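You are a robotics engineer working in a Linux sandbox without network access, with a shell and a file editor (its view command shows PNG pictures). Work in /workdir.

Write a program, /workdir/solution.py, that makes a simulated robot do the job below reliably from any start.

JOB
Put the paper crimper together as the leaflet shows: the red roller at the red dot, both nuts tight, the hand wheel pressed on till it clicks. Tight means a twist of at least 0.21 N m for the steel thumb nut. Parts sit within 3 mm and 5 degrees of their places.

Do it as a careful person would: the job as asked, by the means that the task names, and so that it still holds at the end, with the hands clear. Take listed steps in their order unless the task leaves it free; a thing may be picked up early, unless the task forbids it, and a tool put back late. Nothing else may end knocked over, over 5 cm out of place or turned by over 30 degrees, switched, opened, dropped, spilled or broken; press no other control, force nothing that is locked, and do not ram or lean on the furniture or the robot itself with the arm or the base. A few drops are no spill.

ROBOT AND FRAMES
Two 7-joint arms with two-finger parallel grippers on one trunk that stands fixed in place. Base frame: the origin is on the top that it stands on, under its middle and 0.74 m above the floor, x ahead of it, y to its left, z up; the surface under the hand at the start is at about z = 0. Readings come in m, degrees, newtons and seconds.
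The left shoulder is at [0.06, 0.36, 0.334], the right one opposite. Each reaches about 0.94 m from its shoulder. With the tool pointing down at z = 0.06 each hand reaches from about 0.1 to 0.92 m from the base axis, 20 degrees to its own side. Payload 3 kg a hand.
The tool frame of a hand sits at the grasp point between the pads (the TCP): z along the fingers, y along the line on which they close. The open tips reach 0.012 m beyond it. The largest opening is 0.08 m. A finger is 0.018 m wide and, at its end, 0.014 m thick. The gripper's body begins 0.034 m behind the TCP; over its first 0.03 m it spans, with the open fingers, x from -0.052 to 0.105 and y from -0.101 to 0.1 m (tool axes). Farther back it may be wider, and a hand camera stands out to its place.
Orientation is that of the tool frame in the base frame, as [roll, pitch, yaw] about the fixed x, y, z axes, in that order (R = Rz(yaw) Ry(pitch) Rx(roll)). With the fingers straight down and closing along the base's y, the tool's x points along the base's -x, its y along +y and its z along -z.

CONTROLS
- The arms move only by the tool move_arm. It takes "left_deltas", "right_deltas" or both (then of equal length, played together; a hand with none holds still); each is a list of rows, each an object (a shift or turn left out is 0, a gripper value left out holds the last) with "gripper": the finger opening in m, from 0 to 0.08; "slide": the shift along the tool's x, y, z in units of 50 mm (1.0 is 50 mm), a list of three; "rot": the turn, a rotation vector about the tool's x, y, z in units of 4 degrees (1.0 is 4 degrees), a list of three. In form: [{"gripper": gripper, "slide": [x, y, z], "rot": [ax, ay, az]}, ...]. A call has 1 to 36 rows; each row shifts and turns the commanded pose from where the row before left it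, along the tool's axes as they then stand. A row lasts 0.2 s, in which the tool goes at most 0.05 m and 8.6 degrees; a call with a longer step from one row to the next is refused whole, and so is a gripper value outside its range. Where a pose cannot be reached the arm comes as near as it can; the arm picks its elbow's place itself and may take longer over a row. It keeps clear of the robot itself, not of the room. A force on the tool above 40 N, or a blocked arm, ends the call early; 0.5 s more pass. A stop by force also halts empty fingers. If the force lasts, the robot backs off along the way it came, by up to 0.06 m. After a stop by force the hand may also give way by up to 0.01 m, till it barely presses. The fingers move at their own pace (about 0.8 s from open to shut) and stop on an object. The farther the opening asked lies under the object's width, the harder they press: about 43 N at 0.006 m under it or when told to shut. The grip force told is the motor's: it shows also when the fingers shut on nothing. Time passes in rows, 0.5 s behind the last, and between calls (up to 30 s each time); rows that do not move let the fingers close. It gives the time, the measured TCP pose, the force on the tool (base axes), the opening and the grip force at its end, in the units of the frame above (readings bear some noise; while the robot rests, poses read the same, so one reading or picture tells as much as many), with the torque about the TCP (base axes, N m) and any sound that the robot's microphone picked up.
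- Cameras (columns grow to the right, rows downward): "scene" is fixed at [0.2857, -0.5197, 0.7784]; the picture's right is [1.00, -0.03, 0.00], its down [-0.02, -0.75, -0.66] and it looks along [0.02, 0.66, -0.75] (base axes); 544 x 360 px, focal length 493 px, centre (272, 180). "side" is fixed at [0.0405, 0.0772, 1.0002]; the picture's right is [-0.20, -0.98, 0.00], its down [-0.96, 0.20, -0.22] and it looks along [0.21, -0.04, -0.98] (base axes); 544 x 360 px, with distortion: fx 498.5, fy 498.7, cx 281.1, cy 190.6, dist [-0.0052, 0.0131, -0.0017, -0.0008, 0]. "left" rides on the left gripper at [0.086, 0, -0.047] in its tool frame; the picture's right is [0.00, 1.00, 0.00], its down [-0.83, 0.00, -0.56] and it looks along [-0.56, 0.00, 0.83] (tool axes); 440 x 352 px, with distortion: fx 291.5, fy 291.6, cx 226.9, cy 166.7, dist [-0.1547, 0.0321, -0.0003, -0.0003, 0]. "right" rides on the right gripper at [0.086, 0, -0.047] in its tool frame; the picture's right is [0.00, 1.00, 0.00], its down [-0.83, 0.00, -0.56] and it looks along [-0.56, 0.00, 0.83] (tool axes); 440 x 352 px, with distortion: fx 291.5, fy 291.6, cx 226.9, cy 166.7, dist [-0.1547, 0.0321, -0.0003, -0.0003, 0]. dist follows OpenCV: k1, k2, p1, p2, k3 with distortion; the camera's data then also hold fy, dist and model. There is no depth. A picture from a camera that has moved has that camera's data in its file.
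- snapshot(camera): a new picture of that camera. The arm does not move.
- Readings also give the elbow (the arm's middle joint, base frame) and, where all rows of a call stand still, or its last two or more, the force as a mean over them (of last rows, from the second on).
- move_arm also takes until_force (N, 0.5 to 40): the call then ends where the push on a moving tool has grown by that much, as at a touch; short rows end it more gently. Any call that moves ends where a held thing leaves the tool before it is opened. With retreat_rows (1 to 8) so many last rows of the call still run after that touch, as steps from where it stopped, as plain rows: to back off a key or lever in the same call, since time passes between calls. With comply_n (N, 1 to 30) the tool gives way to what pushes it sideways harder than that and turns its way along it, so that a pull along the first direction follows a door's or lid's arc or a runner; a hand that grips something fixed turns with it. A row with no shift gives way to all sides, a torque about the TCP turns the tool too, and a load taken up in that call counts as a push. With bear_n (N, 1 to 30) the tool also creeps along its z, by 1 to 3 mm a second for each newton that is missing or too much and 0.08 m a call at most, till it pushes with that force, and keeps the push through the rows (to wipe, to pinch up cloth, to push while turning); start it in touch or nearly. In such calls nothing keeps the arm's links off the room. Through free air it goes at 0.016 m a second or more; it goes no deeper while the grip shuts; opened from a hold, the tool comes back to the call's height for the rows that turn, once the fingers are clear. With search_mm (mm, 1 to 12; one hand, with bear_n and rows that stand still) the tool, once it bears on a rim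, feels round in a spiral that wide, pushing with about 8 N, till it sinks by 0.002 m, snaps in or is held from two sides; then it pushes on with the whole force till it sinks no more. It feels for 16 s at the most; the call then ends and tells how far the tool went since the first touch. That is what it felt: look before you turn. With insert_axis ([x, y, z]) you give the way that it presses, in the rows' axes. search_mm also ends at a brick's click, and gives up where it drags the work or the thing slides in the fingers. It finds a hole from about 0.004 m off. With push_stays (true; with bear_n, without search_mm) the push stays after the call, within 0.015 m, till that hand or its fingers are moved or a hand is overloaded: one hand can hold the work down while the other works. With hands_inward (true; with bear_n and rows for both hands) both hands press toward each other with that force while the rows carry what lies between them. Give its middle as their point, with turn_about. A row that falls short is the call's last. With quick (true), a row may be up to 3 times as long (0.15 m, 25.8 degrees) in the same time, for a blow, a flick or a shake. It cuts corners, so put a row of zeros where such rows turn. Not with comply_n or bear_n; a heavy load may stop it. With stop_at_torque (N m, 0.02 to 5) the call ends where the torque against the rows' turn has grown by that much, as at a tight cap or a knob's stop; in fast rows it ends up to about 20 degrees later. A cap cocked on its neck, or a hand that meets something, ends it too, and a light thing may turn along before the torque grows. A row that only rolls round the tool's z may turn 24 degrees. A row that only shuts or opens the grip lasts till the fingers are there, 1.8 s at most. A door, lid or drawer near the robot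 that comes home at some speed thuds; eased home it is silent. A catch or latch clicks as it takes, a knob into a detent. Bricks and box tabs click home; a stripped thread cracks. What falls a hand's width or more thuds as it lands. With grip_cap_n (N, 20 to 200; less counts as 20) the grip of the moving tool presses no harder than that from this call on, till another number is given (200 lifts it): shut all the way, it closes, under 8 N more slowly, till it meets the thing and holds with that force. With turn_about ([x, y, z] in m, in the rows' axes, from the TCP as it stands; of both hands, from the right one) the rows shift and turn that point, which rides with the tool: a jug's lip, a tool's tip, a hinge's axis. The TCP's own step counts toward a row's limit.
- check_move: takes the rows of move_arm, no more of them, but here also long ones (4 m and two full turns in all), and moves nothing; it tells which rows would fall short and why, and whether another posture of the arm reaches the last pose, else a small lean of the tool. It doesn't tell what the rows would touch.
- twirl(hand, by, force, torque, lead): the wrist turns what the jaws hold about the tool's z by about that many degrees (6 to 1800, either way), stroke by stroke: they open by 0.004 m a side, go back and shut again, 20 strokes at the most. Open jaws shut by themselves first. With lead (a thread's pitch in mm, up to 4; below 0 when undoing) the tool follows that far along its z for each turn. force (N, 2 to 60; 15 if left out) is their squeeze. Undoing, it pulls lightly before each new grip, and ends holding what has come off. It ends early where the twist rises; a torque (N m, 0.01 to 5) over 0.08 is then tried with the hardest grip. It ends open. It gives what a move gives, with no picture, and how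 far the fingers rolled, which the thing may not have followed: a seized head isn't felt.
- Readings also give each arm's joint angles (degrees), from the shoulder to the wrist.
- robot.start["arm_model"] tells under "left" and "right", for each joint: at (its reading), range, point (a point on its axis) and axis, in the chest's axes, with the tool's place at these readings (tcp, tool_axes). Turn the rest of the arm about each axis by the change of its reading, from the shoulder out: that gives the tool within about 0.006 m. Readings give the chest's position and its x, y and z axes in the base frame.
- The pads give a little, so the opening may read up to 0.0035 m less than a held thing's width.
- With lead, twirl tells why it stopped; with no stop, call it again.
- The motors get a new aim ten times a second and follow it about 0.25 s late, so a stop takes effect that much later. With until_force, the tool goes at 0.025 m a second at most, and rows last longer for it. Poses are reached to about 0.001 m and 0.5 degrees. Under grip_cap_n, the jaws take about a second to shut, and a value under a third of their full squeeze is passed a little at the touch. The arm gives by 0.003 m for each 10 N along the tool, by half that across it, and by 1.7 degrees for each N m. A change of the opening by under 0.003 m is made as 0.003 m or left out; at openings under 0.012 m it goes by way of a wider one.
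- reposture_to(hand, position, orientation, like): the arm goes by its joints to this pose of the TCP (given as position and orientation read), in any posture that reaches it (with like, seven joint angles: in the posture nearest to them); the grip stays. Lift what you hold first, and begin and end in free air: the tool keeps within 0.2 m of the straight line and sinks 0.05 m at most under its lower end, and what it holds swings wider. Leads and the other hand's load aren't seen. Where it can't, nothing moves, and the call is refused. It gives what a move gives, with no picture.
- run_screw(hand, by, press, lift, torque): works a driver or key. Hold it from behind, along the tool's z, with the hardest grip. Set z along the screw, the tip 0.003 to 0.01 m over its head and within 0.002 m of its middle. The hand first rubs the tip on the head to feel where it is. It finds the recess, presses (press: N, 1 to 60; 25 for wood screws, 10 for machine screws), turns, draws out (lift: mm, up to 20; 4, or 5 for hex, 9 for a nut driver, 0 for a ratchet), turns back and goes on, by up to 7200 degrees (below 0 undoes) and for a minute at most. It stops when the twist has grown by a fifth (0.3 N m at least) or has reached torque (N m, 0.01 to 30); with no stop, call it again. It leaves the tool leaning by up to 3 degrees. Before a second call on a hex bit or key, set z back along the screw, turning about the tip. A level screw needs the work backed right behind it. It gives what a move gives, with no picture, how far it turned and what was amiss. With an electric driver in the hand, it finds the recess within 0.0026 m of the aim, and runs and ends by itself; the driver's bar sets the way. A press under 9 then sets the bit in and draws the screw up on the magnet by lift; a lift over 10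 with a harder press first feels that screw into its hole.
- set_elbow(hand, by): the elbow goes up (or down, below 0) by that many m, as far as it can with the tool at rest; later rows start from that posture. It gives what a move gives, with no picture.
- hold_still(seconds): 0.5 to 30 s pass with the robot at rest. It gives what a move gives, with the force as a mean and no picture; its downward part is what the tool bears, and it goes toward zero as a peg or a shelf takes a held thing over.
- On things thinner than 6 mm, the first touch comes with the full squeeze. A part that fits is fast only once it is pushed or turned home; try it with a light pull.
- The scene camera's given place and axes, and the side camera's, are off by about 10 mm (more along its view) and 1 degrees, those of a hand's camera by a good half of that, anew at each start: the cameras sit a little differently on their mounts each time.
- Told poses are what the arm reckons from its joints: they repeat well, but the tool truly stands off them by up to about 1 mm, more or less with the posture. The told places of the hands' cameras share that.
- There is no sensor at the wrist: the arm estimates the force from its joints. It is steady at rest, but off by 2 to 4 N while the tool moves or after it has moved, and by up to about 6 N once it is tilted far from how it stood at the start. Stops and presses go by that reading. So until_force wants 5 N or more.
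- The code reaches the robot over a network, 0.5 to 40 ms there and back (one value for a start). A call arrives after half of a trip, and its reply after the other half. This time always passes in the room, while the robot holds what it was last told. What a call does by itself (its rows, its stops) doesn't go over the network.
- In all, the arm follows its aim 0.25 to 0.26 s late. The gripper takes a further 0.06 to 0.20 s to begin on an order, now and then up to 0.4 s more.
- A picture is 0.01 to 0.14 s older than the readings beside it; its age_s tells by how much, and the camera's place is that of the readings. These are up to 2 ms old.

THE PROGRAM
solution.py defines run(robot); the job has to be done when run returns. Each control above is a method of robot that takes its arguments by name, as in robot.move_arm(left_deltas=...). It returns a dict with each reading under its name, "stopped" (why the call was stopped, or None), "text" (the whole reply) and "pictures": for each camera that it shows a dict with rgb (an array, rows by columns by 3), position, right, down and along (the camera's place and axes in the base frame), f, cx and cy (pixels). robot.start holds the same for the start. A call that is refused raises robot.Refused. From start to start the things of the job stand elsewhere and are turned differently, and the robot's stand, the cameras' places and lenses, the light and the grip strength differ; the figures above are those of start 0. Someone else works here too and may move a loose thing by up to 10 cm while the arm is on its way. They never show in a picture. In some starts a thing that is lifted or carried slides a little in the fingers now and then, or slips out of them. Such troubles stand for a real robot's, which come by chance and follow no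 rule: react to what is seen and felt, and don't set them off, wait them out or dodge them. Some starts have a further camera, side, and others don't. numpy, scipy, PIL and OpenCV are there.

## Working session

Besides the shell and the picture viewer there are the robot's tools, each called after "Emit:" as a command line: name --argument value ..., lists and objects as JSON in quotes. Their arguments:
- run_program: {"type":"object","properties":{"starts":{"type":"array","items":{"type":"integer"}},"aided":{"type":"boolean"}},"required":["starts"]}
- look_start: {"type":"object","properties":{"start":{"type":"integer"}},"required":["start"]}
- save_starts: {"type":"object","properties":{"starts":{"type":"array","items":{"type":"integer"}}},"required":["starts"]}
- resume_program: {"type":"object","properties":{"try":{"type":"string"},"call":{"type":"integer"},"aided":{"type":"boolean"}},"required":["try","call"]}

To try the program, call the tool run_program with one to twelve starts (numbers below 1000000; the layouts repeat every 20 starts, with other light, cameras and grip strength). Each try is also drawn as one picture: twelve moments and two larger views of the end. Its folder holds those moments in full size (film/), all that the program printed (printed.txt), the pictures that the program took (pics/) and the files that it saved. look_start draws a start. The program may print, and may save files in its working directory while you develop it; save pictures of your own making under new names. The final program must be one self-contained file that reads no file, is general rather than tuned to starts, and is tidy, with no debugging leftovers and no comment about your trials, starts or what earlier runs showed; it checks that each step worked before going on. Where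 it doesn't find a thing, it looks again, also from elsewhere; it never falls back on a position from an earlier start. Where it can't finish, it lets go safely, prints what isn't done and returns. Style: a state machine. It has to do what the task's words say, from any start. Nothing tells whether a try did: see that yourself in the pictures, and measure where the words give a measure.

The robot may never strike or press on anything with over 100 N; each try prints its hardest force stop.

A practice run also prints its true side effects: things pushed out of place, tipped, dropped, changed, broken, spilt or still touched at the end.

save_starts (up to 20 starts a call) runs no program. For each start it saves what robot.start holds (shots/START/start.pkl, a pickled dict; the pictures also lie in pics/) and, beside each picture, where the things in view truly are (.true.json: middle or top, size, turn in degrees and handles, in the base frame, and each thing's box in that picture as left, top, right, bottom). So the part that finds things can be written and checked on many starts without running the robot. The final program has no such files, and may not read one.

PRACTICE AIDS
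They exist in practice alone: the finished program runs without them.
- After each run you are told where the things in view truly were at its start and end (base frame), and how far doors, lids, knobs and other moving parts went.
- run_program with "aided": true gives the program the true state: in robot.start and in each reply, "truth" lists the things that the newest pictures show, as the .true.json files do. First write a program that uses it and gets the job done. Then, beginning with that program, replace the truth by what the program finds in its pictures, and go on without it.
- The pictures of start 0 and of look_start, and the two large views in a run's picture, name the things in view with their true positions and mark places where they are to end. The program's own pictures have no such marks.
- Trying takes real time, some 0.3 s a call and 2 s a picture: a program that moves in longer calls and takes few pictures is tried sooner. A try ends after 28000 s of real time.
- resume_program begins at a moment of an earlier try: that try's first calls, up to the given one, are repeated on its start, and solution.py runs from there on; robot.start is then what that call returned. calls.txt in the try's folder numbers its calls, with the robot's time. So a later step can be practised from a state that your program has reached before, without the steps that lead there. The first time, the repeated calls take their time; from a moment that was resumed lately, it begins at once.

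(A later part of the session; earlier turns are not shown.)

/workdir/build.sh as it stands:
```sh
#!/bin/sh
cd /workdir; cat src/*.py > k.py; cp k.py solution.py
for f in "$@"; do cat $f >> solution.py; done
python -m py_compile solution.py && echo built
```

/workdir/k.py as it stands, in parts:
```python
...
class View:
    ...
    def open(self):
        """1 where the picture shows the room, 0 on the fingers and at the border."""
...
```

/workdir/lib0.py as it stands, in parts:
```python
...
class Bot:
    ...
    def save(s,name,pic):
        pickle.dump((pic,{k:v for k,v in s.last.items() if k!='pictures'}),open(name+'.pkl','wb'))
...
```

```bash
cd /workdir && ./build.sh dev.py && python - <<'E'
from PIL import Image
ims=[Image.open(f'runs/053_start108/pics/{n}_right.png') for n in (728,731,746)]
W=sum(i.width for i in ims); o=Image.new('RGB',(W,ims[0].height))
x=0
for i in ims: o.paste(i,(x,0)); x+=i.width
o.save('v/a108.png')
E
```

```text
built
```

View /workdir/v/a108.png

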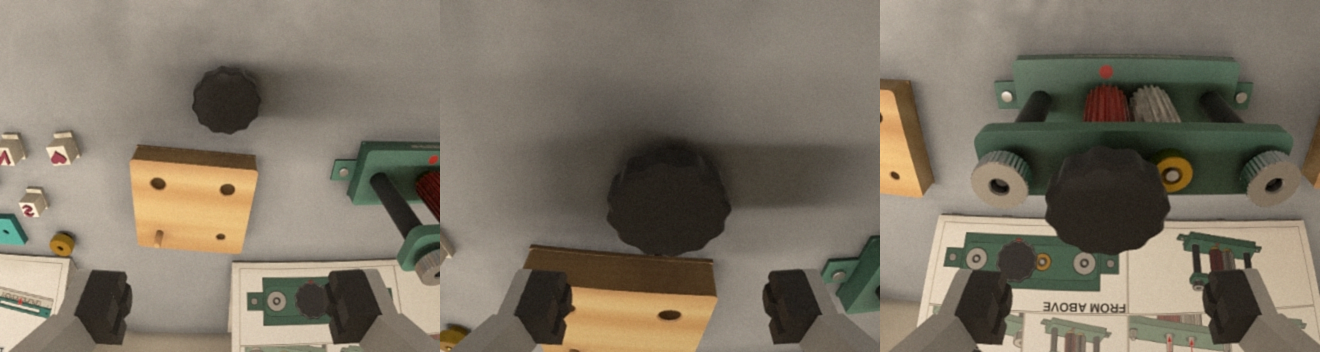

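Emit:
run_program --starts '[105]' --aided true

```text
start 105: the program ran to its end; ended at 987 s after 430 calls; force stops 0; side effects: none; picture: runs/054_start105/film.png
truly, at the start (base frame, m): brass bush middle [0.242, 0.1, 0.008], turned 8.0 degrees; spacer sleeve middle [0.399, 0.297, 0.066], turned -88.0 degrees; idle roller middle [0.454, 0.146, 0.055], turned -38.0 degrees; brass bush middle [0.487, -0.241, 0.008], turned -168.0 degrees; brass bush middle [0.321, -0.085, 0.008], turned -56.0 degrees; spacer sleeve middle [0.479, -0.166, 0.066], turned -90.0 degrees; drive roller middle [0.508, -0.056, 0.062], turned 149.0 degrees; bearing plate middle [0.184, 0.052, 0.005], turned -31.0 degrees; steel thumb nut middle [0.301, 0.097, 0.009], turned 110.0 degrees; steel thumb nut middle [0.299, 0.04, 0.009], turned 94.0 degrees; hand wheel middle [0.478, 0.019, 0.014], turned -26.0 degrees; paper crimper leaflet middle [0.642, 0.127, 0.133], turned -89.0 degrees; parts block middle [0.37, 0.265, 0.022], turned -88.0 degrees; parts block middle [0.448, -0.135, 0.022], turned -90.0 degrees; brass thumb nut middle [0.508, -0.33, 0.009], turned 90.0 degrees; letter s tile middle [0.443, -0.34, 0.013], turned -93.0 degrees
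truly, at the end (base frame, m): brass bush middle [0.409, 0.06, 0.109], turned 50.0 degrees; brass bush middle [0.408, 0.06, 0.019], turned 3.0 degrees; spacer sleeve middle [0.408, 0.141, 0.058], turned -57.0 degrees; idle roller middle [0.408, 0.09, 0.062], turned 32.0 degrees; brass bush middle [0.408, 0.091, 0.109], turned -116.0 degrees; brass bush middle [0.408, 0.09, 0.019], turned 13.0 degrees; spacer sleeve middle [0.408, 0.009, 0.058], turned -40.0 degrees; drive roller middle [0.409, 0.06, 0.069], turned 148.0 degrees; bearing plate middle [0.409, 0.075, 0.103], turned -90.0 degrees; steel thumb nut middle [0.408, 0.009, 0.117], turned 80.0 degrees; steel thumb nut middle [0.408, 0.141, 0.117], turned 68.0 degrees; hand wheel middle [0.409, 0.06, 0.133], turned -170.0 degrees
lower bush: in place
lower bush: in place
red roller: in place
idle roller: in place
sleeve: in place
sleeve: in place
plate: in place
upper bush: in place
upper bush: in place
thumb nut: in place
thumb nut: in place
hand wheel: in place
The crimper is put together.
```

```bash
cd /workdir && cat > solution.py <<'E'
import numpy as np
def run(robot):
    s=robot.start
    print('START',s['text'][:1500])
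    for cam in ('right','scene'):
        r=robot.snapshot(camera=cam)
    print([(t['name'],np.round(t['centre'],4),t.get('tilt')) for t in r.get('truth',[]) if 'roller' in t['name'] or 'bush' in t['name']])
E
```

```text
(no output)
```

Emit:
resume_program --try "053_start105" --call 96 --aided true

```text
start 105: the program ran to its end; ended at 176 s after 2 calls; force stops 0; side effects: cr drive is still touched; picture: runs/055_start105/film.png
truly, at the start (base frame, m): brass bush middle [0.242, 0.1, 0.008], turned 8.0 degrees; spacer sleeve middle [0.399, 0.297, 0.066], turned -88.0 degrees; idle roller middle [0.454, 0.146, 0.055], turned -38.0 degrees; brass bush middle [0.487, -0.241, 0.008], turned -168.0 degrees; brass bush middle [0.321, -0.085, 0.008], turned -56.0 degrees; spacer sleeve middle [0.479, -0.166, 0.066], turned -90.0 degrees; drive roller middle [0.508, -0.056, 0.062], turned 149.0 degrees; bearing plate middle [0.184, 0.052, 0.005], turned -31.0 degrees; steel thumb nut middle [0.301, 0.097, 0.009], turned 110.0 degrees; steel thumb nut middle [0.299, 0.04, 0.009], turned 94.0 degrees; hand wheel middle [0.478, 0.019, 0.014], turned -26.0 degrees; paper crimper leaflet middle [0.642, 0.127, 0.133], turned -89.0 degrees; parts block middle [0.37, 0.265, 0.022], turned -88.0 degrees; parts block middle [0.448, -0.135, 0.022], turned -90.0 degrees; brass thumb nut middle [0.508, -0.33, 0.009], turned 90.0 degrees; letter s tile middle [0.443, -0.34, 0.013], turned -93.0 degrees
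truly, at the end (base frame, m): brass bush middle [0.242, 0.1, 0.008], turned 8.0 degrees; brass bush middle [0.408, 0.059, 0.019], turned 0.0 degrees; spacer sleeve middle [0.399, 0.297, 0.066], turned -88.0 degrees; idle roller middle [0.454, 0.146, 0.055], turned -38.0 degrees; brass bush middle [0.487, -0.241, 0.008], turned -168.0 degrees; brass bush middle [0.408, 0.09, 0.019], turned 4.0 degrees; spacer sleeve middle [0.479, -0.166, 0.066], turned -90.0 degrees; drive roller middle [0.407, 0.06, 0.089], turned 146.0 degrees; bearing plate middle [0.184, 0.052, 0.005], turned -31.0 degrees; steel thumb nut middle [0.301, 0.097, 0.009], turned 110.0 degrees; steel thumb nut middle [0.299, 0.04, 0.009], turned 94.0 degrees; hand wheel middle [0.478, 0.019, 0.014], turned -26.0 degrees; paper crimper leaflet middle [0.642, 0.127, 0.133], turned -89.0 degrees; parts block middle [0.448, -0.135, 0.022], turned -90.0 degrees; parts block middle [0.37, 0.265, 0.022], turned -88.0 degrees; heart tile middle [0.378, -0.283, 0.013], turned -86.0 degrees
START t: 176.0
left_position: [0.3601, 0.3301, 0.6203]
left_orientation: [179.8, 0.0, 90.0]
left_force: [1.0, 0.7, 1.7]
left_moment: [-0.09, 0.13, -0.1]
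left_gripper_width: 0.0801
left_finger_force: 0.0
left_joint angles: [-23.9, -40.5, 15.4, 110.3, 10.6, 108.6, -98.6]
left_elbow: [-0.0629, 0.281, 0.626]
right_position: [0.4097, 0.0603, 0.1585]
right_orientation: [179.7, 0.5, 179.8]
right_force: [1.3, -1.5, 20.2]
right_moment: [0.01, -0.11, -0.14]
right_gripper_width: 0.0069
right_finger_force: 39.9
right_joint angles: [40.3, 14.6, 9.9, 128.2, -4.4, 36.9, 53.6]
right_elbow: [0.172, -0.2469, 0.6189]
right joints allow a turn about the tool's z of: [70.0, -300.0]
chest position: [-0.0, -0.0001, 0.3339]
chest axes: [[1.0, 0.0, 0.0003], [0.0, 1.0, 0.0], [-0.0003, 0.0, 1.0]]
[('brass bush', array([0.242, 0.1  , 0.008]), 0), ('brass bush', array([0.408, 0.059, 0.019]), 0), ('idle roller', array([0.454, 0.146, 0.055]), 0), ('brass bush', array([ 0.487, -0.241,  0.008]), 0), ('brass bush', array([0.408, 0.09 , 0.019]), 0), ('drive roller', array([0.407, 0.06 , 0.089]), 2)]
```

Emit:
resume_program --try "053_start105" --call 90 --aided true

```text
start 105: the program ran to its end; ended at 165 s after 2 calls; force stops 0; side effects: cr drive is still touched; picture: runs/056_start105/film.png
truly, at the start (base frame, m): brass bush middle [0.242, 0.1, 0.008], turned 8.0 degrees; spacer sleeve middle [0.399, 0.297, 0.066], turned -88.0 degrees; idle roller middle [0.454, 0.146, 0.055], turned -38.0 degrees; brass bush middle [0.487, -0.241, 0.008], turned -168.0 degrees; brass bush middle [0.321, -0.085, 0.008], turned -56.0 degrees; spacer sleeve middle [0.479, -0.166, 0.066], turned -90.0 degrees; drive roller middle [0.508, -0.056, 0.062], turned 149.0 degrees; bearing plate middle [0.184, 0.052, 0.005], turned -31.0 degrees; steel thumb nut middle [0.301, 0.097, 0.009], turned 110.0 degrees; steel thumb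 nut middle [0.299, 0.04, 0.009], turned 94.0 degrees; hand wheel middle [0.478, 0.019, 0.014], turned -26.0 degrees; paper crimper leaflet middle [0.642, 0.127, 0.133], turned -89.0 degrees; parts block middle [0.37, 0.265, 0.022], turned -88.0 degrees; parts block middle [0.448, -0.135, 0.022], turned -90.0 degrees; brass thumb nut middle [0.508, -0.33, 0.009], turned 90.0 degrees; letter s tile middle [0.443, -0.34, 0.013], turned -93.0 degrees
truly, at the end (base frame, m): brass bush middle [0.242, 0.1, 0.008], turned 8.0 degrees; brass bush middle [0.408, 0.059, 0.019], turned 0.0 degrees; spacer sleeve middle [0.399, 0.297, 0.066], turned -88.0 degrees; idle roller middle [0.454, 0.146, 0.055], turned -38.0 degrees; brass bush middle [0.487, -0.241, 0.008], turned -168.0 degrees; brass bush middle [0.408, 0.09, 0.019], turned 4.0 degrees; spacer sleeve middle [0.479, -0.166, 0.066], turned -90.0 degrees; drive roller middle [0.507, -0.056, 0.068], turned 146.0 degrees; bearing plate middle [0.184, 0.052, 0.005], turned -31.0 degrees; steel thumb nut middle [0.301, 0.097, 0.009], turned 110.0 degrees; steel thumb nut middle [0.299, 0.04, 0.009], turned 94.0 degrees; hand wheel middle [0.478, 0.019, 0.014], turned -26.0 degrees; parts block middle [0.448, -0.135, 0.022], turned -90.0 degrees; paper crimper leaflet middle [0.642, 0.127, 0.133], turned -89.0 degrees; heart tile middle [0.378, -0.283, 0.013], turned -86.0 degrees; brass thumb nut middle [0.508, -0.33, 0.009], turned 90.0 degrees
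START t: 165.1
left_position: [0.3603, 0.3301, 0.6202]
left_orientation: [179.8, 0.0, 90.0]
left_force: [0.8, 0.6, 1.8]
left_moment: [-0.13, 0.05, -0.11]
left_gripper_width: 0.0801
left_finger_force: 0.0
left_joint angles: [-24.0, -40.5, 15.5, 110.3, 10.6, 108.6, -98.6]
left_elbow: [-0.0629, 0.281, 0.626]
right_position: [0.5079, -0.0566, 0.1335]
right_orientation: [179.9, -0.3, -179.8]
right_force: [-1.3, 0.5, -1.0]
right_moment: [-0.02, -0.19, -0.17]
right_gripper_width: 0.0072
right_finger_force: 39.9
right_joint angles: [32.7, 16.8, 1.4, 129.1, -0.2, 34.3, 34.0]
right_elbow: [0.202, -0.2659, 0.6129]
right joints allow a turn about the tool's z of: [90.0, -280.0]
chest position: [0.0001, -0.0001, 0.3339]
chest axes: [[1.0, 0.0, 0.0], [0.0, 1.0, 0.0], [0.0, 0.0, 1.0]]
[('brass bush', array([0.242, 0.1  , 0.008]), 0), ('brass bush', array([0.408, 0.059, 0.019]), 0), ('idle roller', array([0.454, 0.146, 0.055]), 0), ('brass bush', array([ 0.487, -0.241,  0.008]), 0), ('brass bush', array([0.408, 0.09 , 0.019]), 0), ('drive roller', array([ 0.507, -0.056,  0.068]), 0)]
```

Emit:
resume_program --try "053_start105" --call 93 --aided true

```text
start 105: the program ran to its end; ended at 168 s after 2 calls; force stops 0; side effects: none; picture: runs/057_start105/film.png
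truly, at the start (base frame, m): brass bush middle [0.242, 0.1, 0.008], turned 8.0 degrees; spacer sleeve middle [0.399, 0.297, 0.066], turned -88.0 degrees; idle roller middle [0.454, 0.146, 0.055], turned -38.0 degrees; brass bush middle [0.487, -0.241, 0.008], turned -168.0 degrees; brass bush middle [0.321, -0.085, 0.008], turned -56.0 degrees; spacer sleeve middle [0.479, -0.166, 0.066], turned -90.0 degrees; drive roller middle [0.508, -0.056, 0.062], turned 149.0 degrees; bearing plate middle [0.184, 0.052, 0.005], turned -31.0 degrees; steel thumb nut middle [0.301, 0.097, 0.009], turned 110.0 degrees; steel thumb nut middle [0.299, 0.04, 0.009], turned 94.0 degrees; hand wheel middle [0.478, 0.019, 0.014], turned -26.0 degrees; paper crimper leaflet middle [0.642, 0.127, 0.133], turned -89.0 degrees; parts block middle [0.37, 0.265, 0.022], turned -88.0 degrees; parts block middle [0.448, -0.135, 0.022], turned -90.0 degrees; brass thumb nut middle [0.508, -0.33, 0.009], turned 90.0 degrees; letter s tile middle [0.443, -0.34, 0.013], turned -93.0 degrees
truly, at the end (base frame, m): brass bush middle [0.242, 0.1, 0.008], turned 8.0 degrees; brass bush middle [0.408, 0.059, 0.019], turned 0.0 degrees; spacer sleeve middle [0.399, 0.297, 0.066], turned -88.0 degrees; idle roller middle [0.454, 0.146, 0.055], turned -38.0 degrees; brass bush middle [0.487, -0.241, 0.008], turned -168.0 degrees; brass bush middle [0.408, 0.09, 0.019], turned 4.0 degrees; spacer sleeve middle [0.479, -0.166, 0.066], turned -90.0 degrees; drive roller middle [0.547, -0.099, 0.015], turned 59.0 degrees; bearing plate middle [0.184, 0.052, 0.005], turned -31.0 degrees; steel thumb nut middle [0.301, 0.097, 0.009], turned 110.0 degrees; steel thumb nut middle [0.299, 0.04, 0.009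], turned 94.0 degrees; hand wheel middle [0.478, 0.019, 0.014], turned -26.0 degrees; paper crimper leaflet middle [0.643, 0.127, 0.133], turned -89.0 degrees; parts block middle [0.448, -0.135, 0.022], turned -90.0 degrees; parts block middle [0.37, 0.265, 0.022], turned -88.0 degrees; heart tile middle [0.378, -0.283, 0.013], turned -86.0 degrees
START t: 168.2
left_position: [0.3603, 0.33, 0.6202]
left_orientation: [179.8, 0.0, 90.0]
left_force: [0.9, 1.0, 2.0]
left_moment: [-0.19, 0.09, -0.08]
left_gripper_width: 0.0801
left_finger_force: 0.0
left_joint angles: [-23.9, -40.5, 15.5, 110.3, 10.6, 108.6, -98.6]
left_elbow: [-0.0629, 0.281, 0.626]
right_position: [0.4084, 0.0585, 0.2844]
right_orientation: [-180.0, 0.0, -180.0]
right_force: [-0.6, -0.6, -0.7]
right_moment: [0.01, 0.1, -0.07]
right_gripper_width: 0.0
right_finger_force: 30.7
right_joint angles: [40.1, 2.4, 10.2, 123.0, -0.6, 54.6, 50.6]
right_elbow: [0.123, -0.288, 0.646]
chest position: [0.0001, -0.0001, 0.3339]
chest axes: [[1.0, 0.0, 0.0], [0.0, 1.0, 0.0], [0.0, 0.0, 1.0]]
[('brass bush', array([0.242, 0.1  , 0.008]), 0), ('brass bush', array([0.408, 0.059, 0.019]), 0), ('idle roller', array([0.454, 0.146, 0.055]), 0), ('brass bush', array([ 0.487, -0.241,  0.008]), 0), ('brass bush', array([0.408, 0.09 , 0.019]), 0), ('drive roller', array([ 0.547, -0.099,  0.015]), 90)]
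```

Emit:
resume_program --try "053_start105" --call 141 --aided true

```text
start 105: the program ran to its end; ended at 242 s after 2 calls; force stops 0; side effects: none; picture: runs/058_start105/film.png
truly, at the start (base frame, m): brass bush middle [0.242, 0.1, 0.008], turned 8.0 degrees; spacer sleeve middle [0.399, 0.297, 0.066], turned -88.0 degrees; idle roller middle [0.454, 0.146, 0.055], turned -38.0 degrees; brass bush middle [0.487, -0.241, 0.008], turned -168.0 degrees; brass bush middle [0.321, -0.085, 0.008], turned -56.0 degrees; spacer sleeve middle [0.479, -0.166, 0.066], turned -90.0 degrees; drive roller middle [0.508, -0.056, 0.062], turned 149.0 degrees; bearing plate middle [0.184, 0.052, 0.005], turned -31.0 degrees; steel thumb nut middle [0.301, 0.097, 0.009], turned 110.0 degrees; steel thumb nut middle [0.299, 0.04, 0.009], turned 94.0 degrees; hand wheel middle [0.478, 0.019, 0.014], turned -26.0 degrees; paper crimper leaflet middle [0.642, 0.127, 0.133], turned -89.0 degrees; parts block middle [0.37, 0.265, 0.022], turned -88.0 degrees; parts block middle [0.448, -0.135, 0.022], turned -90.0 degrees; brass thumb nut middle [0.508, -0.33, 0.009], turned 90.0 degrees; letter s tile middle [0.443, -0.34, 0.013], turned -93.0 degrees
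truly, at the end (base frame, m): brass bush middle [0.242, 0.1, 0.008], turned 8.0 degrees; brass bush middle [0.408, 0.059, 0.019], turned 0.0 degrees; spacer sleeve middle [0.399, 0.297, 0.066], turned -88.0 degrees; idle roller middle [0.454, 0.146, 0.055], turned -38.0 degrees; brass bush middle [0.487, -0.241, 0.008], turned -168.0 degrees; brass bush middle [0.408, 0.09, 0.019], turned 4.0 degrees; spacer sleeve middle [0.479, -0.166, 0.066], turned -90.0 degrees; drive roller middle [0.353, -0.141, 0.022], turned 118.0 degrees; bearing plate middle [0.184, 0.052, 0.005], turned -31.0 degrees; steel thumb nut middle [0.301, 0.097, 0.009], turned 110.0 degrees; steel thumb nut middle [0.299, 0.04, 0.009], turned 94.0 degrees; hand wheel middle [0.478, 0.019, 0.014], turned -26.0 degrees; parts block middle [0.37, 0.265, 0.022], turned -88.0 degrees; paper crimper leaflet middle [0.642, 0.127, 0.133], turned -89.0 degrees; parts block middle [0.448, -0.135, 0.022], turned -90.0 degrees
START taken
[('brass bush', array([0.242, 0.1  , 0.008]), 0), ('brass bush', array([0.408, 0.059, 0.019]), 0), ('idle roller', array([0.454, 0.146, 0.055]), 0), ('brass bush', array([ 0.487, -0.241,  0.008]), 0), ('brass bush', array([0.408, 0.09 , 0.019]), 0), ('drive roller', array([ 0.353, -0.141,  0.022]), 80)]
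```

```bash
cd /workdir; ls runs/053_start105/pics | grep png | sed -n 28,75p | tr '\n' ' '; cat src/05_dims.py
```

```text
147_right.png 149_right.png 151_right.png 153_right.png 156_right.png 158_right.png 160_right.png 162_right.png 164_right.png 169_right.png 175_right.png 182_right.png 188_right.png 192_right.png 208_right.png 215_right.png 221_right.png 228_right.png 233_right.png 237_right.png 258_right.png 262_right.png 265_right.png 269_right.png 272_right.png 291_right.png 293_right.png 306_right.png 311_right.png 315_right.png 319_right.png 321_right.png 323_right.png 325_right.png 327_right.png 329_right.png 331_right.png 333_right.png 335_right.png 342_left.png 344_left.png 346_left.png 348_left.png 350_left.png 356_right.png 358_right.png 360_right.png 362_right.png 

# ---------------------------------------------------------------- settings

AREA = ((0.09, 0.72), (-0.32, 0.54))    # where parts are looked for
WIDE_AREA = ((0.0, 0.72), (-0.6, 0.64))     # and where, if one stays lost
KIT_REACH = 0.33                        # how far to the right of the base its own parts are laid out
NEAREST_WALLS = (0.65, 0.53)            # kept to until the walls have been seen
LEAFLET_LEAN = 36
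FAINT = 0.025                           # the brightness step per pixel from which an edge counts
MOUNT_DOUBT = np.array([5 * MM, 5 * MM, 8 * MM, 0.015, 0.015, 0.015])
SUSPECTED, BELIEVED, SURE = 0.24, 0.38, 0.55    # how well the pictures bear a thing out
CAMERA = np.array([0.086, 0.0, -0.047])
ROBOT_GAP = 20 * MM
TRAVEL_LEVEL = 0.175                    # above the finished crimper
OPEN_MIDDLE = np.array([0.38, 0.05, 0.0])
# Where room is short, a swing starts and ends so much higher, and so much nearer to the open middle.
DETOURS = ((0, 0), (0.04, 0), (0, 0.07), (0.04, 0.07), (0, 0.14), (0.09, 0), (0.09, 0.14), (0.15, 0.07), (0.22, 0.14))
SWIVELS = (0, 15, -15, 30, -30, 50, -50)
STRETCHED, FOLDED = 28, 145             # the bends of an elbow between which it is at ease
AWKWARD = 5.0                           # the cost from which a grasp is better avoided
DEAR = 16.0                             # the cost from which a plan is not used
BUMP = 15                               # N, the push at which a hand that comes down stops
NO_POINTS = np.zeros((0, 3))

# The place, the yaw and the elbow's swivel of a hand that is out of the way.
PARKING = {"left": ((0.36, 0.33, 0.62), -90, 15), "right": ((0.34, -0.42, 0.55), 0, 0)}
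# The elbow's swivel, and x, y and yaw of the hand, for the pictures of the whole bench.
ROUNDS = {"left": (25, [(0.34, 0.36, 0), (0.34, 0.17, 0), (0.40, 0.33, -90), (0.46, 0.33, -170), (0.46, 0.15, -170)]),
          "right": (0, [(0.32, -0.15, 0), (0.32, 0.05, 0), (0.32, 0.20, 0), (0.34, 0.17, 90), (0.38, 0.0, 90),
                        (0.38, -0.18, 90), (0.42, -0.12, 180), (0.42, 0.12, 180), (0.38, 0.12, 235)])}
# Further stops of the right hand, for a part that may have rolled far.
FAR_STOPS = [(0.36, -0.24, 0), (0.38, -0.42, 0), (0.40, -0.44, 90), (0.44, -0.40, 180), (0.42, -0.30, 235)]
# The hand's height and pitch on such a round; each new search takes the next of these.
GAZES = ((0.3, -10), (0.315, -16), (0.33, -22))
```

```bash
cd /workdir && cat > mont.py <<'E'
import sys
from PIL import Image, ImageDraw
run=sys.argv[1]; names=sys.argv[2:]
import glob
ims=[Image.open(glob.glob(f'runs/{run}/pics/{int(n):03d}_*.png')[0]).convert('RGB') for n in names]
C=4; R=(len(ims)+C-1)//C; w,h=440,352
o=Image.new('RGB',(C*w,R*h))
for i,(im,n) in enumerate(zip(ims,names)):
    ImageDraw.Draw(im).text((4,4),n,fill=(255,255,0)); o.paste(im,(i%C*w,i//C*h))
o.save('v/m.png')
E
python mont.py 053_start105 149 158 169 175 182 188 192 208 215 228 237 258
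```

```text
(no output)
```

View /workdir/v/m.png

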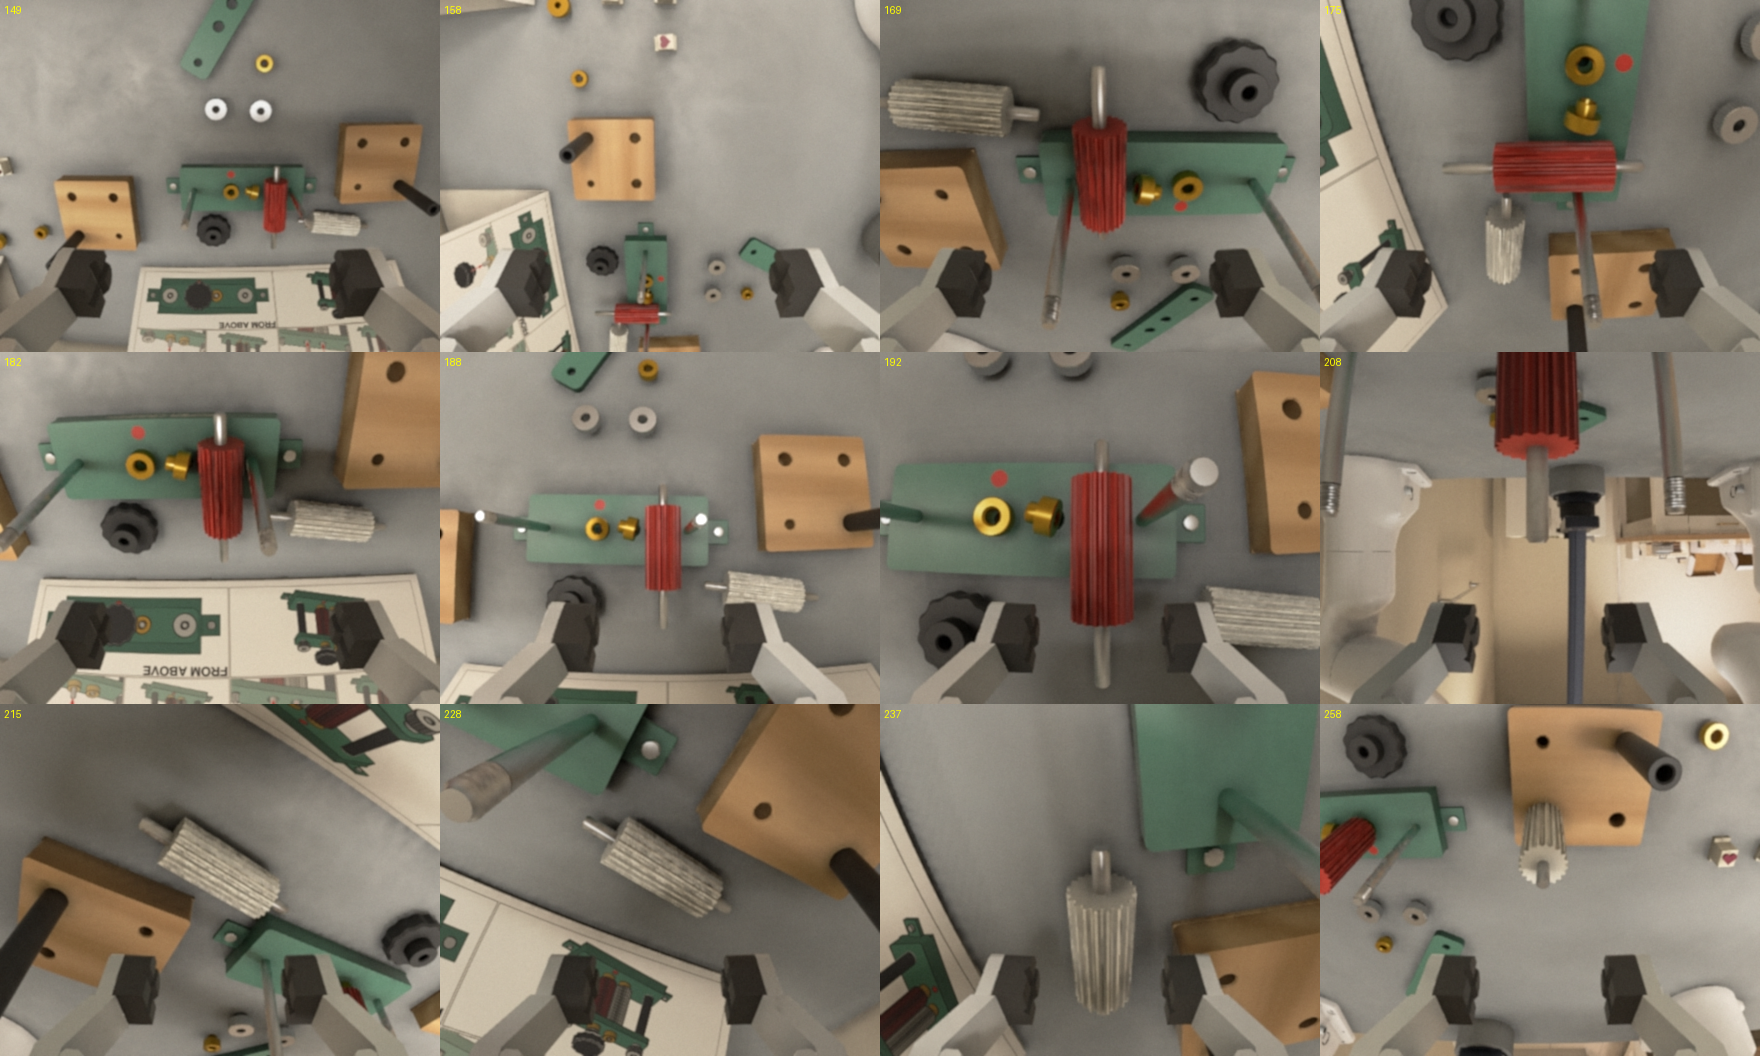

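```bash
cd /workdir && cat src/10_view.py src/20_fit.py; cat rl.py; cat runs/053_start105/pics/149_right.json
```

```text
# ---------------------------------------------------------------- pictures

@cache
def finger_boxes(opening):
    """The two fingers as boxes (low corner, high corner) in the tool frame."""
    half = opening / 2
    boxes = []
    for side in (1, -1):
        for inner, outer, wide, near, far in ((0.0, 0.015, 0.009, 0.012, -0.008),
                                              (0.004, 0.022, 0.010, -0.008, -0.018),
                                              (0.009, 0.028, 0.011, -0.018, -0.034)):
            ys = sorted((side * (half + inner), side * (half + outer)))
            boxes.append(((-wide, ys[0], far), (wide, ys[1], near)))
    return np.array(boxes)


def box_corners(box):
    return np.array(list(itertools.product(*zip(*box))))


def sample(image, uv):
    """The picture's values at the places uv, whatever the shape of that array."""
    if not uv.size:
        return np.zeros(uv.shape[:-1] + image.shape[2:])
    places = uv.reshape(-1, uv.shape[-2], 2).astype(np.float32)
    values = cv2.remap(image, places, None, cv2.INTER_LINEAR, borderMode=cv2.BORDER_CONSTANT)
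    return values.reshape(uv.shape[:-1] + image.shape[2:])


def ramp(values, low, high):
    return np.clip((values - low) / (high - low), 0.0, 1.0)


class Mount:
    """What is learnt about a hand camera: how it truly sits, and how it sees grey."""

    def __init__(self):
        self.grey = None
        self.correct(np.zeros(6))

    def correct(self, error):
        self.error = error
        self.pose = Pose(error[:3], turn(error[3:]))


class View:
    """A picture of a hand camera, with the pose of that hand."""

    def __init__(self, picture, mount, tool, opening):
        axes = np.array([picture["right"], picture["down"], picture["along"]], float).T
        self.told = Pose(np.array(picture["position"], float), Rotation.from_matrix(axes).as_matrix())
        self.mount, self.tool = mount, tool
        self.focal = np.array([picture["f"], picture.get("fy", picture["f"])], float)
        self.centre = np.array([picture["cx"], picture["cy"]], float)
        self.lens = np.array(picture.get("dist", np.zeros(5)), float)
        self.rgb = np.asarray(picture["rgb"], np.float32)
        self.opening = opening
        self.cues = {}

    @property
    def eye(self):
        return self.told @ self.mount.pose

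    def project(self, points):
        q = self.eye.local(points)
        x, y = (np.clip(q[..., i] / np.maximum(q[..., 2], 1e-3), -1.3, 1.3) for i in (0, 1))
        k1, k2, p1, p2, k3 = self.lens
        r = x * x + y * y
        radial = 1 + r * (k1 + r * (k2 + r * k3))
        bent = np.stack([x * radial + 2 * p1 * x * y + p2 * (r + 2 * x * x),
                         y * radial + p1 * (r + 2 * y * y) + 2 * p2 * x * y], -1)
        return self.centre + self.focal * bent

    def slopes(self, points):
        """The points' places in the picture, and how these move per metre along x, y and z."""
        uv = self.project(points[:, None] + 1e-4 * np.eye(4, 3, -1))
        return uv[:, 0], (uv[:, 1:] - uv[:, :1]) / 1e-4

    @cached_property
    def open(self):
        """1 where the picture shows the room, 0 on the fingers and at the border."""
        mask = np.zeros(self.rgb.shape[:2], np.uint8)
        mask[3:-3, 3:-3] = 1
        grow = np.array([[-1.0], [1.0]]) * (0.7 * MM if self.mount.error.any() else 6 * MM)
        for box in finger_boxes(self.opening):
            outline = cv2.convexHull(self.project(self.tool.place(box_corners(box + grow))).astype(np.int32))
            cv2.fillConvexPoly(mask, outline, 0)
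        return mask.astype(np.float32)

    def open_without(self, things, grow=2):
        """As open, and 0 on the things too, with a border of that many pixels."""
        mask = self.open.copy()
        for thing in things:
            for part in thing.shape.body:
                points = thing.pose.place(part)
                if len(part) == 8 and thing.shape.size > 0.2:
                    points = thing.skin[::7]
                points = points[self.eye.local(points)[:, 2] > 0.02]
                if len(points) > 2:
                    outline = cv2.convexHull(self.project(points).round().astype(np.int32))
                    cv2.fillConvexPoly(mask, outline, 0)
                    cv2.polylines(mask, [outline], True, 0, 2 * grow)
        return mask

    def shows(self, points):
        return sample(self.open, self.project(points)) > 0.9

    def table_colour(self):
        """The median colour of the work area, most of which is bare table."""
        places = np.array(list(itertools.product(np.arange(*AREA[0], 0.01), np.arange(*AREA[1], 0.01), [0.0])))
        return np.median(sample(self.rgb, self.project(places))[self.shows(places)], axis=0)

    @cached_property
    def image(self):
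        """The picture, scaled so that the table is about 1 in all three colours."""
        return cv2.GaussianBlur(self.rgb, (0, 0), 0.6) / self.mount.grey.astype(np.float32)

    @cached_property
    def grain(self):
        """Per pixel: the edge's doubled direction as a vector, of length near 1 at a clear edge."""
        dx, dy = (cv2.Scharr(self.image, cv2.CV_32F, i, 1 - i) / 32 for i in (1, 0))
        xx, yy, xy = (dx * dx).mean(2), (dy * dy).mean(2), (dx * dy).mean(2)
        return np.dstack([xx - yy, 2 * xy]) / (xx + yy + FAINT ** 2)[..., None]

    def edginess(self, spread):
        return cv2.GaussianBlur(np.linalg.norm(self.grain, axis=2), (0, 0), spread)

    def cue(self, name):
        """A map from 0 to 1 of how much each pixel looks like the named material."""
        if name not in self.cues:
            r, g, b = cv2.split(self.image + np.float32(0.03))
            warmth, yellowness = (r - b) / r, (g - b) / np.maximum(r - b, 0.05)
            self.cues[name] = {
                "green": lambda: ramp((g - r) / g, 0.06, 0.16) * ramp((g - b) / g, 0.0, 0.06),
                "red": lambda: ramp((r - g) / r, 0.2, 0.4) * ramp(yellowness, 0.3, 0.15),
                "wood": lambda: ramp(warmth, 0.2, 0.35) * ramp(yellowness, 0.25, 0.35) * ramp(yellowness, 0.66, 0.58),
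                "lit brass": lambda: ramp(warmth, 0.25, 0.5) * ramp(yellowness, 0.57, 0.65),
                "shaded brass": lambda: ramp(warmth, 0.6, 0.7) * ramp(yellowness, 0.3, 0.4),
                "brass": lambda: ndimage.grey_closing(np.maximum(self.cue("lit brass"), self.cue("shaded brass")), 5),
                "dark": lambda: ramp(cv2.max(r, g), 0.8, 0.55) * (1 - self.cue("green")),
                "busy": lambda: ramp(self.edginess(4.0), 0.15, 0.4),
                "grey": lambda: ramp((np.maximum(r, g) - np.minimum(r, b)) / g, 0.35, 0.2) * ramp(g, 0.4, 0.6),
                "grey edges": lambda: self.cue("grey") * ramp(self.edginess(2.0), 0.1, 0.6),
            }[name]().astype(np.float32)
        return self.cues[name]


# ---------------------------------------------------------------- fitting shapes to pictures

def freedom(shifts=(), spins=()):
    """The ways in which a fit may move a thing, as columns scaled to the doubt in each.

    Shifts are vectors in m, spins are vectors in degrees.
    """
    return np.array([np.r_[shift, 0, 0, 0] for shift in shifts]
                    + [np.r_[0, 0, 0, np.radians(spin)] for spin in spins]).reshape(-1, 6).T


def on_floor(doubt=5 * MM):
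    """A thing at rest can slide, and turn about the vertical."""
    return freedom([X * doubt, Y * doubt], [Z * 10])


def any_way():
    """A thing that leans on another can also rise and tip."""
    return np.hstack([on_floor(), freedom([Z * 2 * MM], [X * 6, Y * 6])])


def behind(points, eye, others, thing):
    """Which of the thing's points the other things hide from an eye."""
    hidden = np.zeros(len(points), bool)
    others = [other for other in others if other is not thing]
    offsets = np.array([other.pose.p for other in others]).reshape(-1, 3) - eye
    sight = thing.pose.p - eye
    gaps = np.linalg.norm(offsets - np.clip(offsets @ sight / (sight @ sight), 0, 1)[:, None] * sight, axis=1)
    for other, gap in zip(others, gaps):
        if gap < other.shape.size + thing.shape.size:
            hidden |= other.shape.hides(other.pose.local(points), other.pose.local(eye), -0.5 * MM)
    return hidden


def visible_edges(thing, view, others):
    """The thing's edges in a picture: points, pixels, normals, and pixels per metre along x, y, z."""
    own_eye = thing.pose.local(view.eye.p)
    points, tangents = thing.shape.outline(own_eye)
    keep = ~thing.shape.hides(points, own_eye, -0.25 * MM)
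    points, tangents = thing.pose.place(points[keep]), tangents[keep] @ thing.pose.R.T
    uv, slopes = view.slopes(points)
    keep = (sample(view.open, uv) > 0.9) & ~behind(points, view.eye.p, others, thing)
    along = unit(np.einsum("ni,nij->nj", tangents[keep], slopes[keep]))
    return points[keep], uv[keep], along[:, ::-1] * [1, -1], slopes[keep]


def alignment(view, uv, normals):
    """From -1 to 1: whether the picture has an edge across these normals at these pixels."""
    grain, across, down = sample(view.grain, uv), normals[..., 0], normals[..., 1]
    return grain[..., 0] * (across ** 2 - down ** 2) + 2 * grain[..., 1] * across * down


def nearest_edges(view, uv, normals, reach):
    """How many pixels along each normal the picture's edge lies, and how far to trust it."""
    steps = np.arange(-math.ceil(3 * reach) - 2, math.ceil(3 * reach) + 3) / 2
    profile = sample(view.image, uv[:, None] + steps[:, None] * normals[:, None])
    rise = np.sqrt(((profile[:, 2:] - profile[:, :-2]) ** 2).mean(2))
    before, here, after = rise[:, :-2], rise[:, 1:-1], rise[:, 2:]
    appeal = (here >= before) * (here > after) * np.sqrt(here) * np.exp(-0.5 * (steps[2:-2] / reach) ** 2)
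    best = np.arange(len(uv)), appeal.argmax(1)
    bend = np.maximum(2 * here[best] - before[best] - after[best], 1e-6)
    offsets = steps[2:-2][best[1]] + np.clip((after[best] - before[best]) / bend, -1, 1) / 4
    trust = np.maximum(alignment(view, uv + offsets[:, None] * normals, normals), 0) * (appeal[best] > 0)
    return offsets, trust


def shifted_edges(view, uv, normals, reach):
    """As nearest_edges, but all edges are shifted together, which holds over many pixels."""
    shifts = np.mgrid[-reach:reach + 1, -reach:reach + 1].reshape(2, -1).T
    match = alignment(view, uv + shifts[:, None], normals)
    best = (match.mean(1) - 0.03 * (shifts ** 2).sum(1) / reach ** 2).argmax()
    return normals @ shifts[best], np.maximum(match[best], 0)


def blur(thing, view):
    """The thing's roughness in pixels."""
    return min(3.0, thing.shape.roughness * view.focal[0] / np.linalg.norm(view.eye.p - thing.pose.p))


def fit(things, ways, views, others=(), reaches=(3, 2, 1.5, 1, 1), mount=None):
    """Moves the things, each in its ways, till their edges match the pictures; with them a mount."""
    ends = np.cumsum([0] + [way.shape[1] for way in ways] + [6 if mount else 0])
    moved = np.zeros(ends[-1])
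    if mount:
        moved[-6:] = mount.error / MOUNT_DOUBT
    for reach in reaches:
        normal, pull = np.eye(len(moved)), -moved.copy()
        for (i, thing), view in itertools.product(enumerate(things), views):
            points, uv, normals, slopes = visible_edges(thing, view, others)
            if len(points) < 6:
                continue
            span = max(reach, blur(thing, view))
            offsets, trust = (shifted_edges if span > 3 else nearest_edges)(view, uv, normals, span)
            rate = np.einsum("nij,nj->ni", slopes, normals)
            J = np.zeros((len(points), len(moved)))
            J[:, ends[i]:ends[i + 1]] = np.hstack([rate, np.cross(points - thing.pose.p, rate)]) @ ways[i]
            if view.mount is mount:
                eye = view.eye
                J[:, -6:] = -np.hstack([rate @ eye.R, np.cross(points - eye.p, rate) @ eye.R]) * MOUNT_DOUBT
            weight = trust / (1 + (offsets / (0.7 * span)) ** 2)
            normal += J.T @ (J * weight[:, None])
            pull += J.T @ (weight * offsets)
        step = np.linalg.solve(normal, pull)
        moved += step
        for i, thing in enumerate(things):
            change = ways[i] @ step[ends[i]:ends[i + 1]]
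            thing.pose = Pose(thing.pose.p + change[:3], turn(change[3:]) @ thing.pose.R)
        if mount:
            mount.correct(moved[-6:] * MOUNT_DOUBT)


def agreement(thing, views, others=()):
    """From 0 to 1: the share of the thing's visible edges that the pictures bear out.

    For a small part it is a geometric mean over the edges' directions, so that no straight line passes for one.
    """
    total, count = 0.0, 10
    for view in views:
        _, uv, normals, _ = visible_edges(thing, view, others)
        if len(uv):
            span = max(1.0, blur(thing, view))
            offsets, trust = nearest_edges(view, uv, normals, span)
            support = trust * np.exp(-0.5 * (offsets / (0.8 * span)) ** 2)
            borne, whole = (abs(np.linalg.det(normals.T * weight @ normals)) for weight in (support, 1.0))
            total += len(uv) * math.sqrt(borne / (whole + 1e-6)) if thing.shape.is_small else support.sum()
            count += len(uv)
    return total / count


def best_shift(thing, shifts, views, others=()):
    """The shift among those given at which the edges match best, and how well they do."""
    total, count = np.zeros(len(shifts)), 10
    for view in views:
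        _, uv, normals, slopes = visible_edges(thing, view, others)
        if len(uv):
            total += alignment(view, uv + np.tensordot(shifts, slopes, (1, 1)), normals).sum(1)
            count += len(uv)
    return shifts[total.argmax()], total.max() / count


def lattice(*spans):
    """All sums of steps along some directions; each span is (direction, reach, step)."""
    lines = [np.arange(-round(reach / step), round(reach / step) + 1)[:, None] * step * direction
             for direction, reach, step in spans]
    return np.array([sum(parts) for parts in itertools.product(*lines)])
from k import *
import pickle,glob,time
np.set_printoptions(precision=1,suppress=True,linewidth=200)
SHAPES={s.name:s for s in (BASE,PLATE,BLOCK,LEAFLET,BUSH,NUT,WHEEL,SLEEVE,DRIVE,IDLER,PEG)}
TN={BUSH:'brass bush',NUT:'steel thumb nut',WHEEL:'hand wheel',SLEEVE:'spacer sleeve',DRIVE:'drive roller',IDLER:'idle roller',PLATE:'bearing plate',BLOCK:'parts block'}
def rdir(r): return sorted(glob.glob(f'/workdir/runs/{r}*'))[0]
def desc(t): return f"{t.shape.name}{t.pose.p*1e3} t{t.tilt:.0f} s{t.score:.2f}"
def views(r):
    raw=pickle.load(open(rdir(r)+'/views.pkl','rb')); M={}
    for x in raw[::-1]:
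        if x['hand'] not in M: m=M[x['hand']]=Mount(); m.correct(x['err']); m.grey=x['grey']
    for h,m in M.items():
        if m.grey is None:
            st=pickle.load(open(rdir(r)+'/states.pkl','rb'))[-1]['mounts'][h]; m.correct(st[0]); m.grey=st[1]
    out=[]
    for x in raw:
        v=View(x['pic'],M[x['hand']],Pose(x['p'],x['R']),x['w']); v.tag,v.n,v.truth,v.hand=x['tag'],x['n'],x['truth'],x['hand']
        v.things=[Thing(SHAPES[n],Pose(p,R),f) for n,p,R,f in x['things']]
        v.held=x['held'] and Thing(SHAPES[x['held'][0]],v.tool@Pose(*x['held'][1:])); out.append(v)
    return out
def true_of(t,truth):
    c=[x for x in (truth or []) if x['name']==TN.get(t.shape)]
    return min(c,key=lambda x:np.linalg.norm(x['centre']-t.pose.p)) if c else None
class R_: Refused=KeyError
def job(i=0):
    r=R_(); r.start=pickle.load(open(f'/workdir/shots/{i}/start.pkl','rb')); return Job(r)
def state(r,n):
    st=[s for s in pickle.load(open(rdir(r)+'/states.pkl','rb')) if s['n']==n][0]; j=job()
    b=j.bench; b.things=[Thing(SHAPES[n],Pose(p,R),f,s,i) for n,p,R,f,s,i in st['things']]; b.base=b.things[0]
    b.clutter,b.walls,b.dot_seen=st['clutter'],st['walls'],st['dot']; j.arm=getattr(j,st['arm'])
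    L=[t for t in b.things if t.shape is LEAFLET]
    if len(L)<2: L.append(next_easel(L[0],b.base)); b.things.append(L[1])
    b.backdrop=Surroundings(np.vstack([t.skin for t in L]),b.walls)
    for a in (j.left,j.right): a.failed=[Pose(*x) for x in st['failed'][a.name]]
    return j
def pdesc(e):
    if e is None: return 'NONE'
    p=e.plan; yp=lambda s:f"y{bearing(np.cross(Z,s.tool.R[:,1])*-1):.0f} p{math.degrees(math.asin(np.clip(-s.tool.R[2,0],-1,1))):.0f} c{s.cost:.1f}"
    return f"{p.arm.name[0]} {desc(p.thing)[:-6]} -> {e.seat and (e.seat.label,e.seat.x) or f'table{p.put.thing.p*1e3} t{angle_between(p.put.thing.axis,Z):.0f}'} cost {p.cost:.1f} | {yp(p.pick)} | {yp(p.put)}"
def topview(b,label=''):
    S=700; im=np.full((int(.78*S),int(1.0*S),3),235,np.uint8); px=lambda p:np.c_[(0.64-p[:,1])*S,(0.73-p[:,0])*S].astype(int)
    C={BUSH:(0,170,220),NUT:(130,130,130),WHEEL:(0,0,0),SLEEVE:(60,60,60),DRIVE:(0,0,220),IDLER:(200,150,100),PLATE:(0,200,0),BASE:(0,110,0),BLOCK:(110,160,200),LEAFLET:(220,200,200),PEG:(0,0,0)}
    for t in sorted(b.things,key=lambda t:t.top if t.shape is not BASE else .018):
        for part in t.shape.body: cv2.fillConvexPoly(im,cv2.convexHull(px(t.pose.place(part))),C[t.shape])
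        if t.shape.is_round and not upright(t): cv2.putText(im,'%.0f'%t.tilt,tuple(px(t.pose.p[None])[0]+[8,0]),0,.4,(255,0,0))
    for u in px(b.clutter): cv2.circle(im,tuple(u),2,(255,0,255),-1)
    cv2.circle(im,tuple(px(np.zeros((1,3)))[0]),int(.085*S),(0,0,0),1); x=int((.64-b.walls[1])*S); cv2.line(im,(x,0),(x,999),(0,0,0))
    cv2.putText(im,label,(10,20),0,.6,(0,0,0)); return im
{"position": [0.2508, 0.0509, 0.3833], "right": [-0.0011, 1.0, -0.0053], "down": [0.9499, 0.0027, 0.3124], "along": [0.3124, -0.0046, -0.9499], "f": 291.5, "cx": 226.9, "cy": 166.7, "fy": 291.6, "dist": [-0.1547, 0.0321, -0.0003, -0.0003, 0], "model": "radial", "age_s": 0.044}
```

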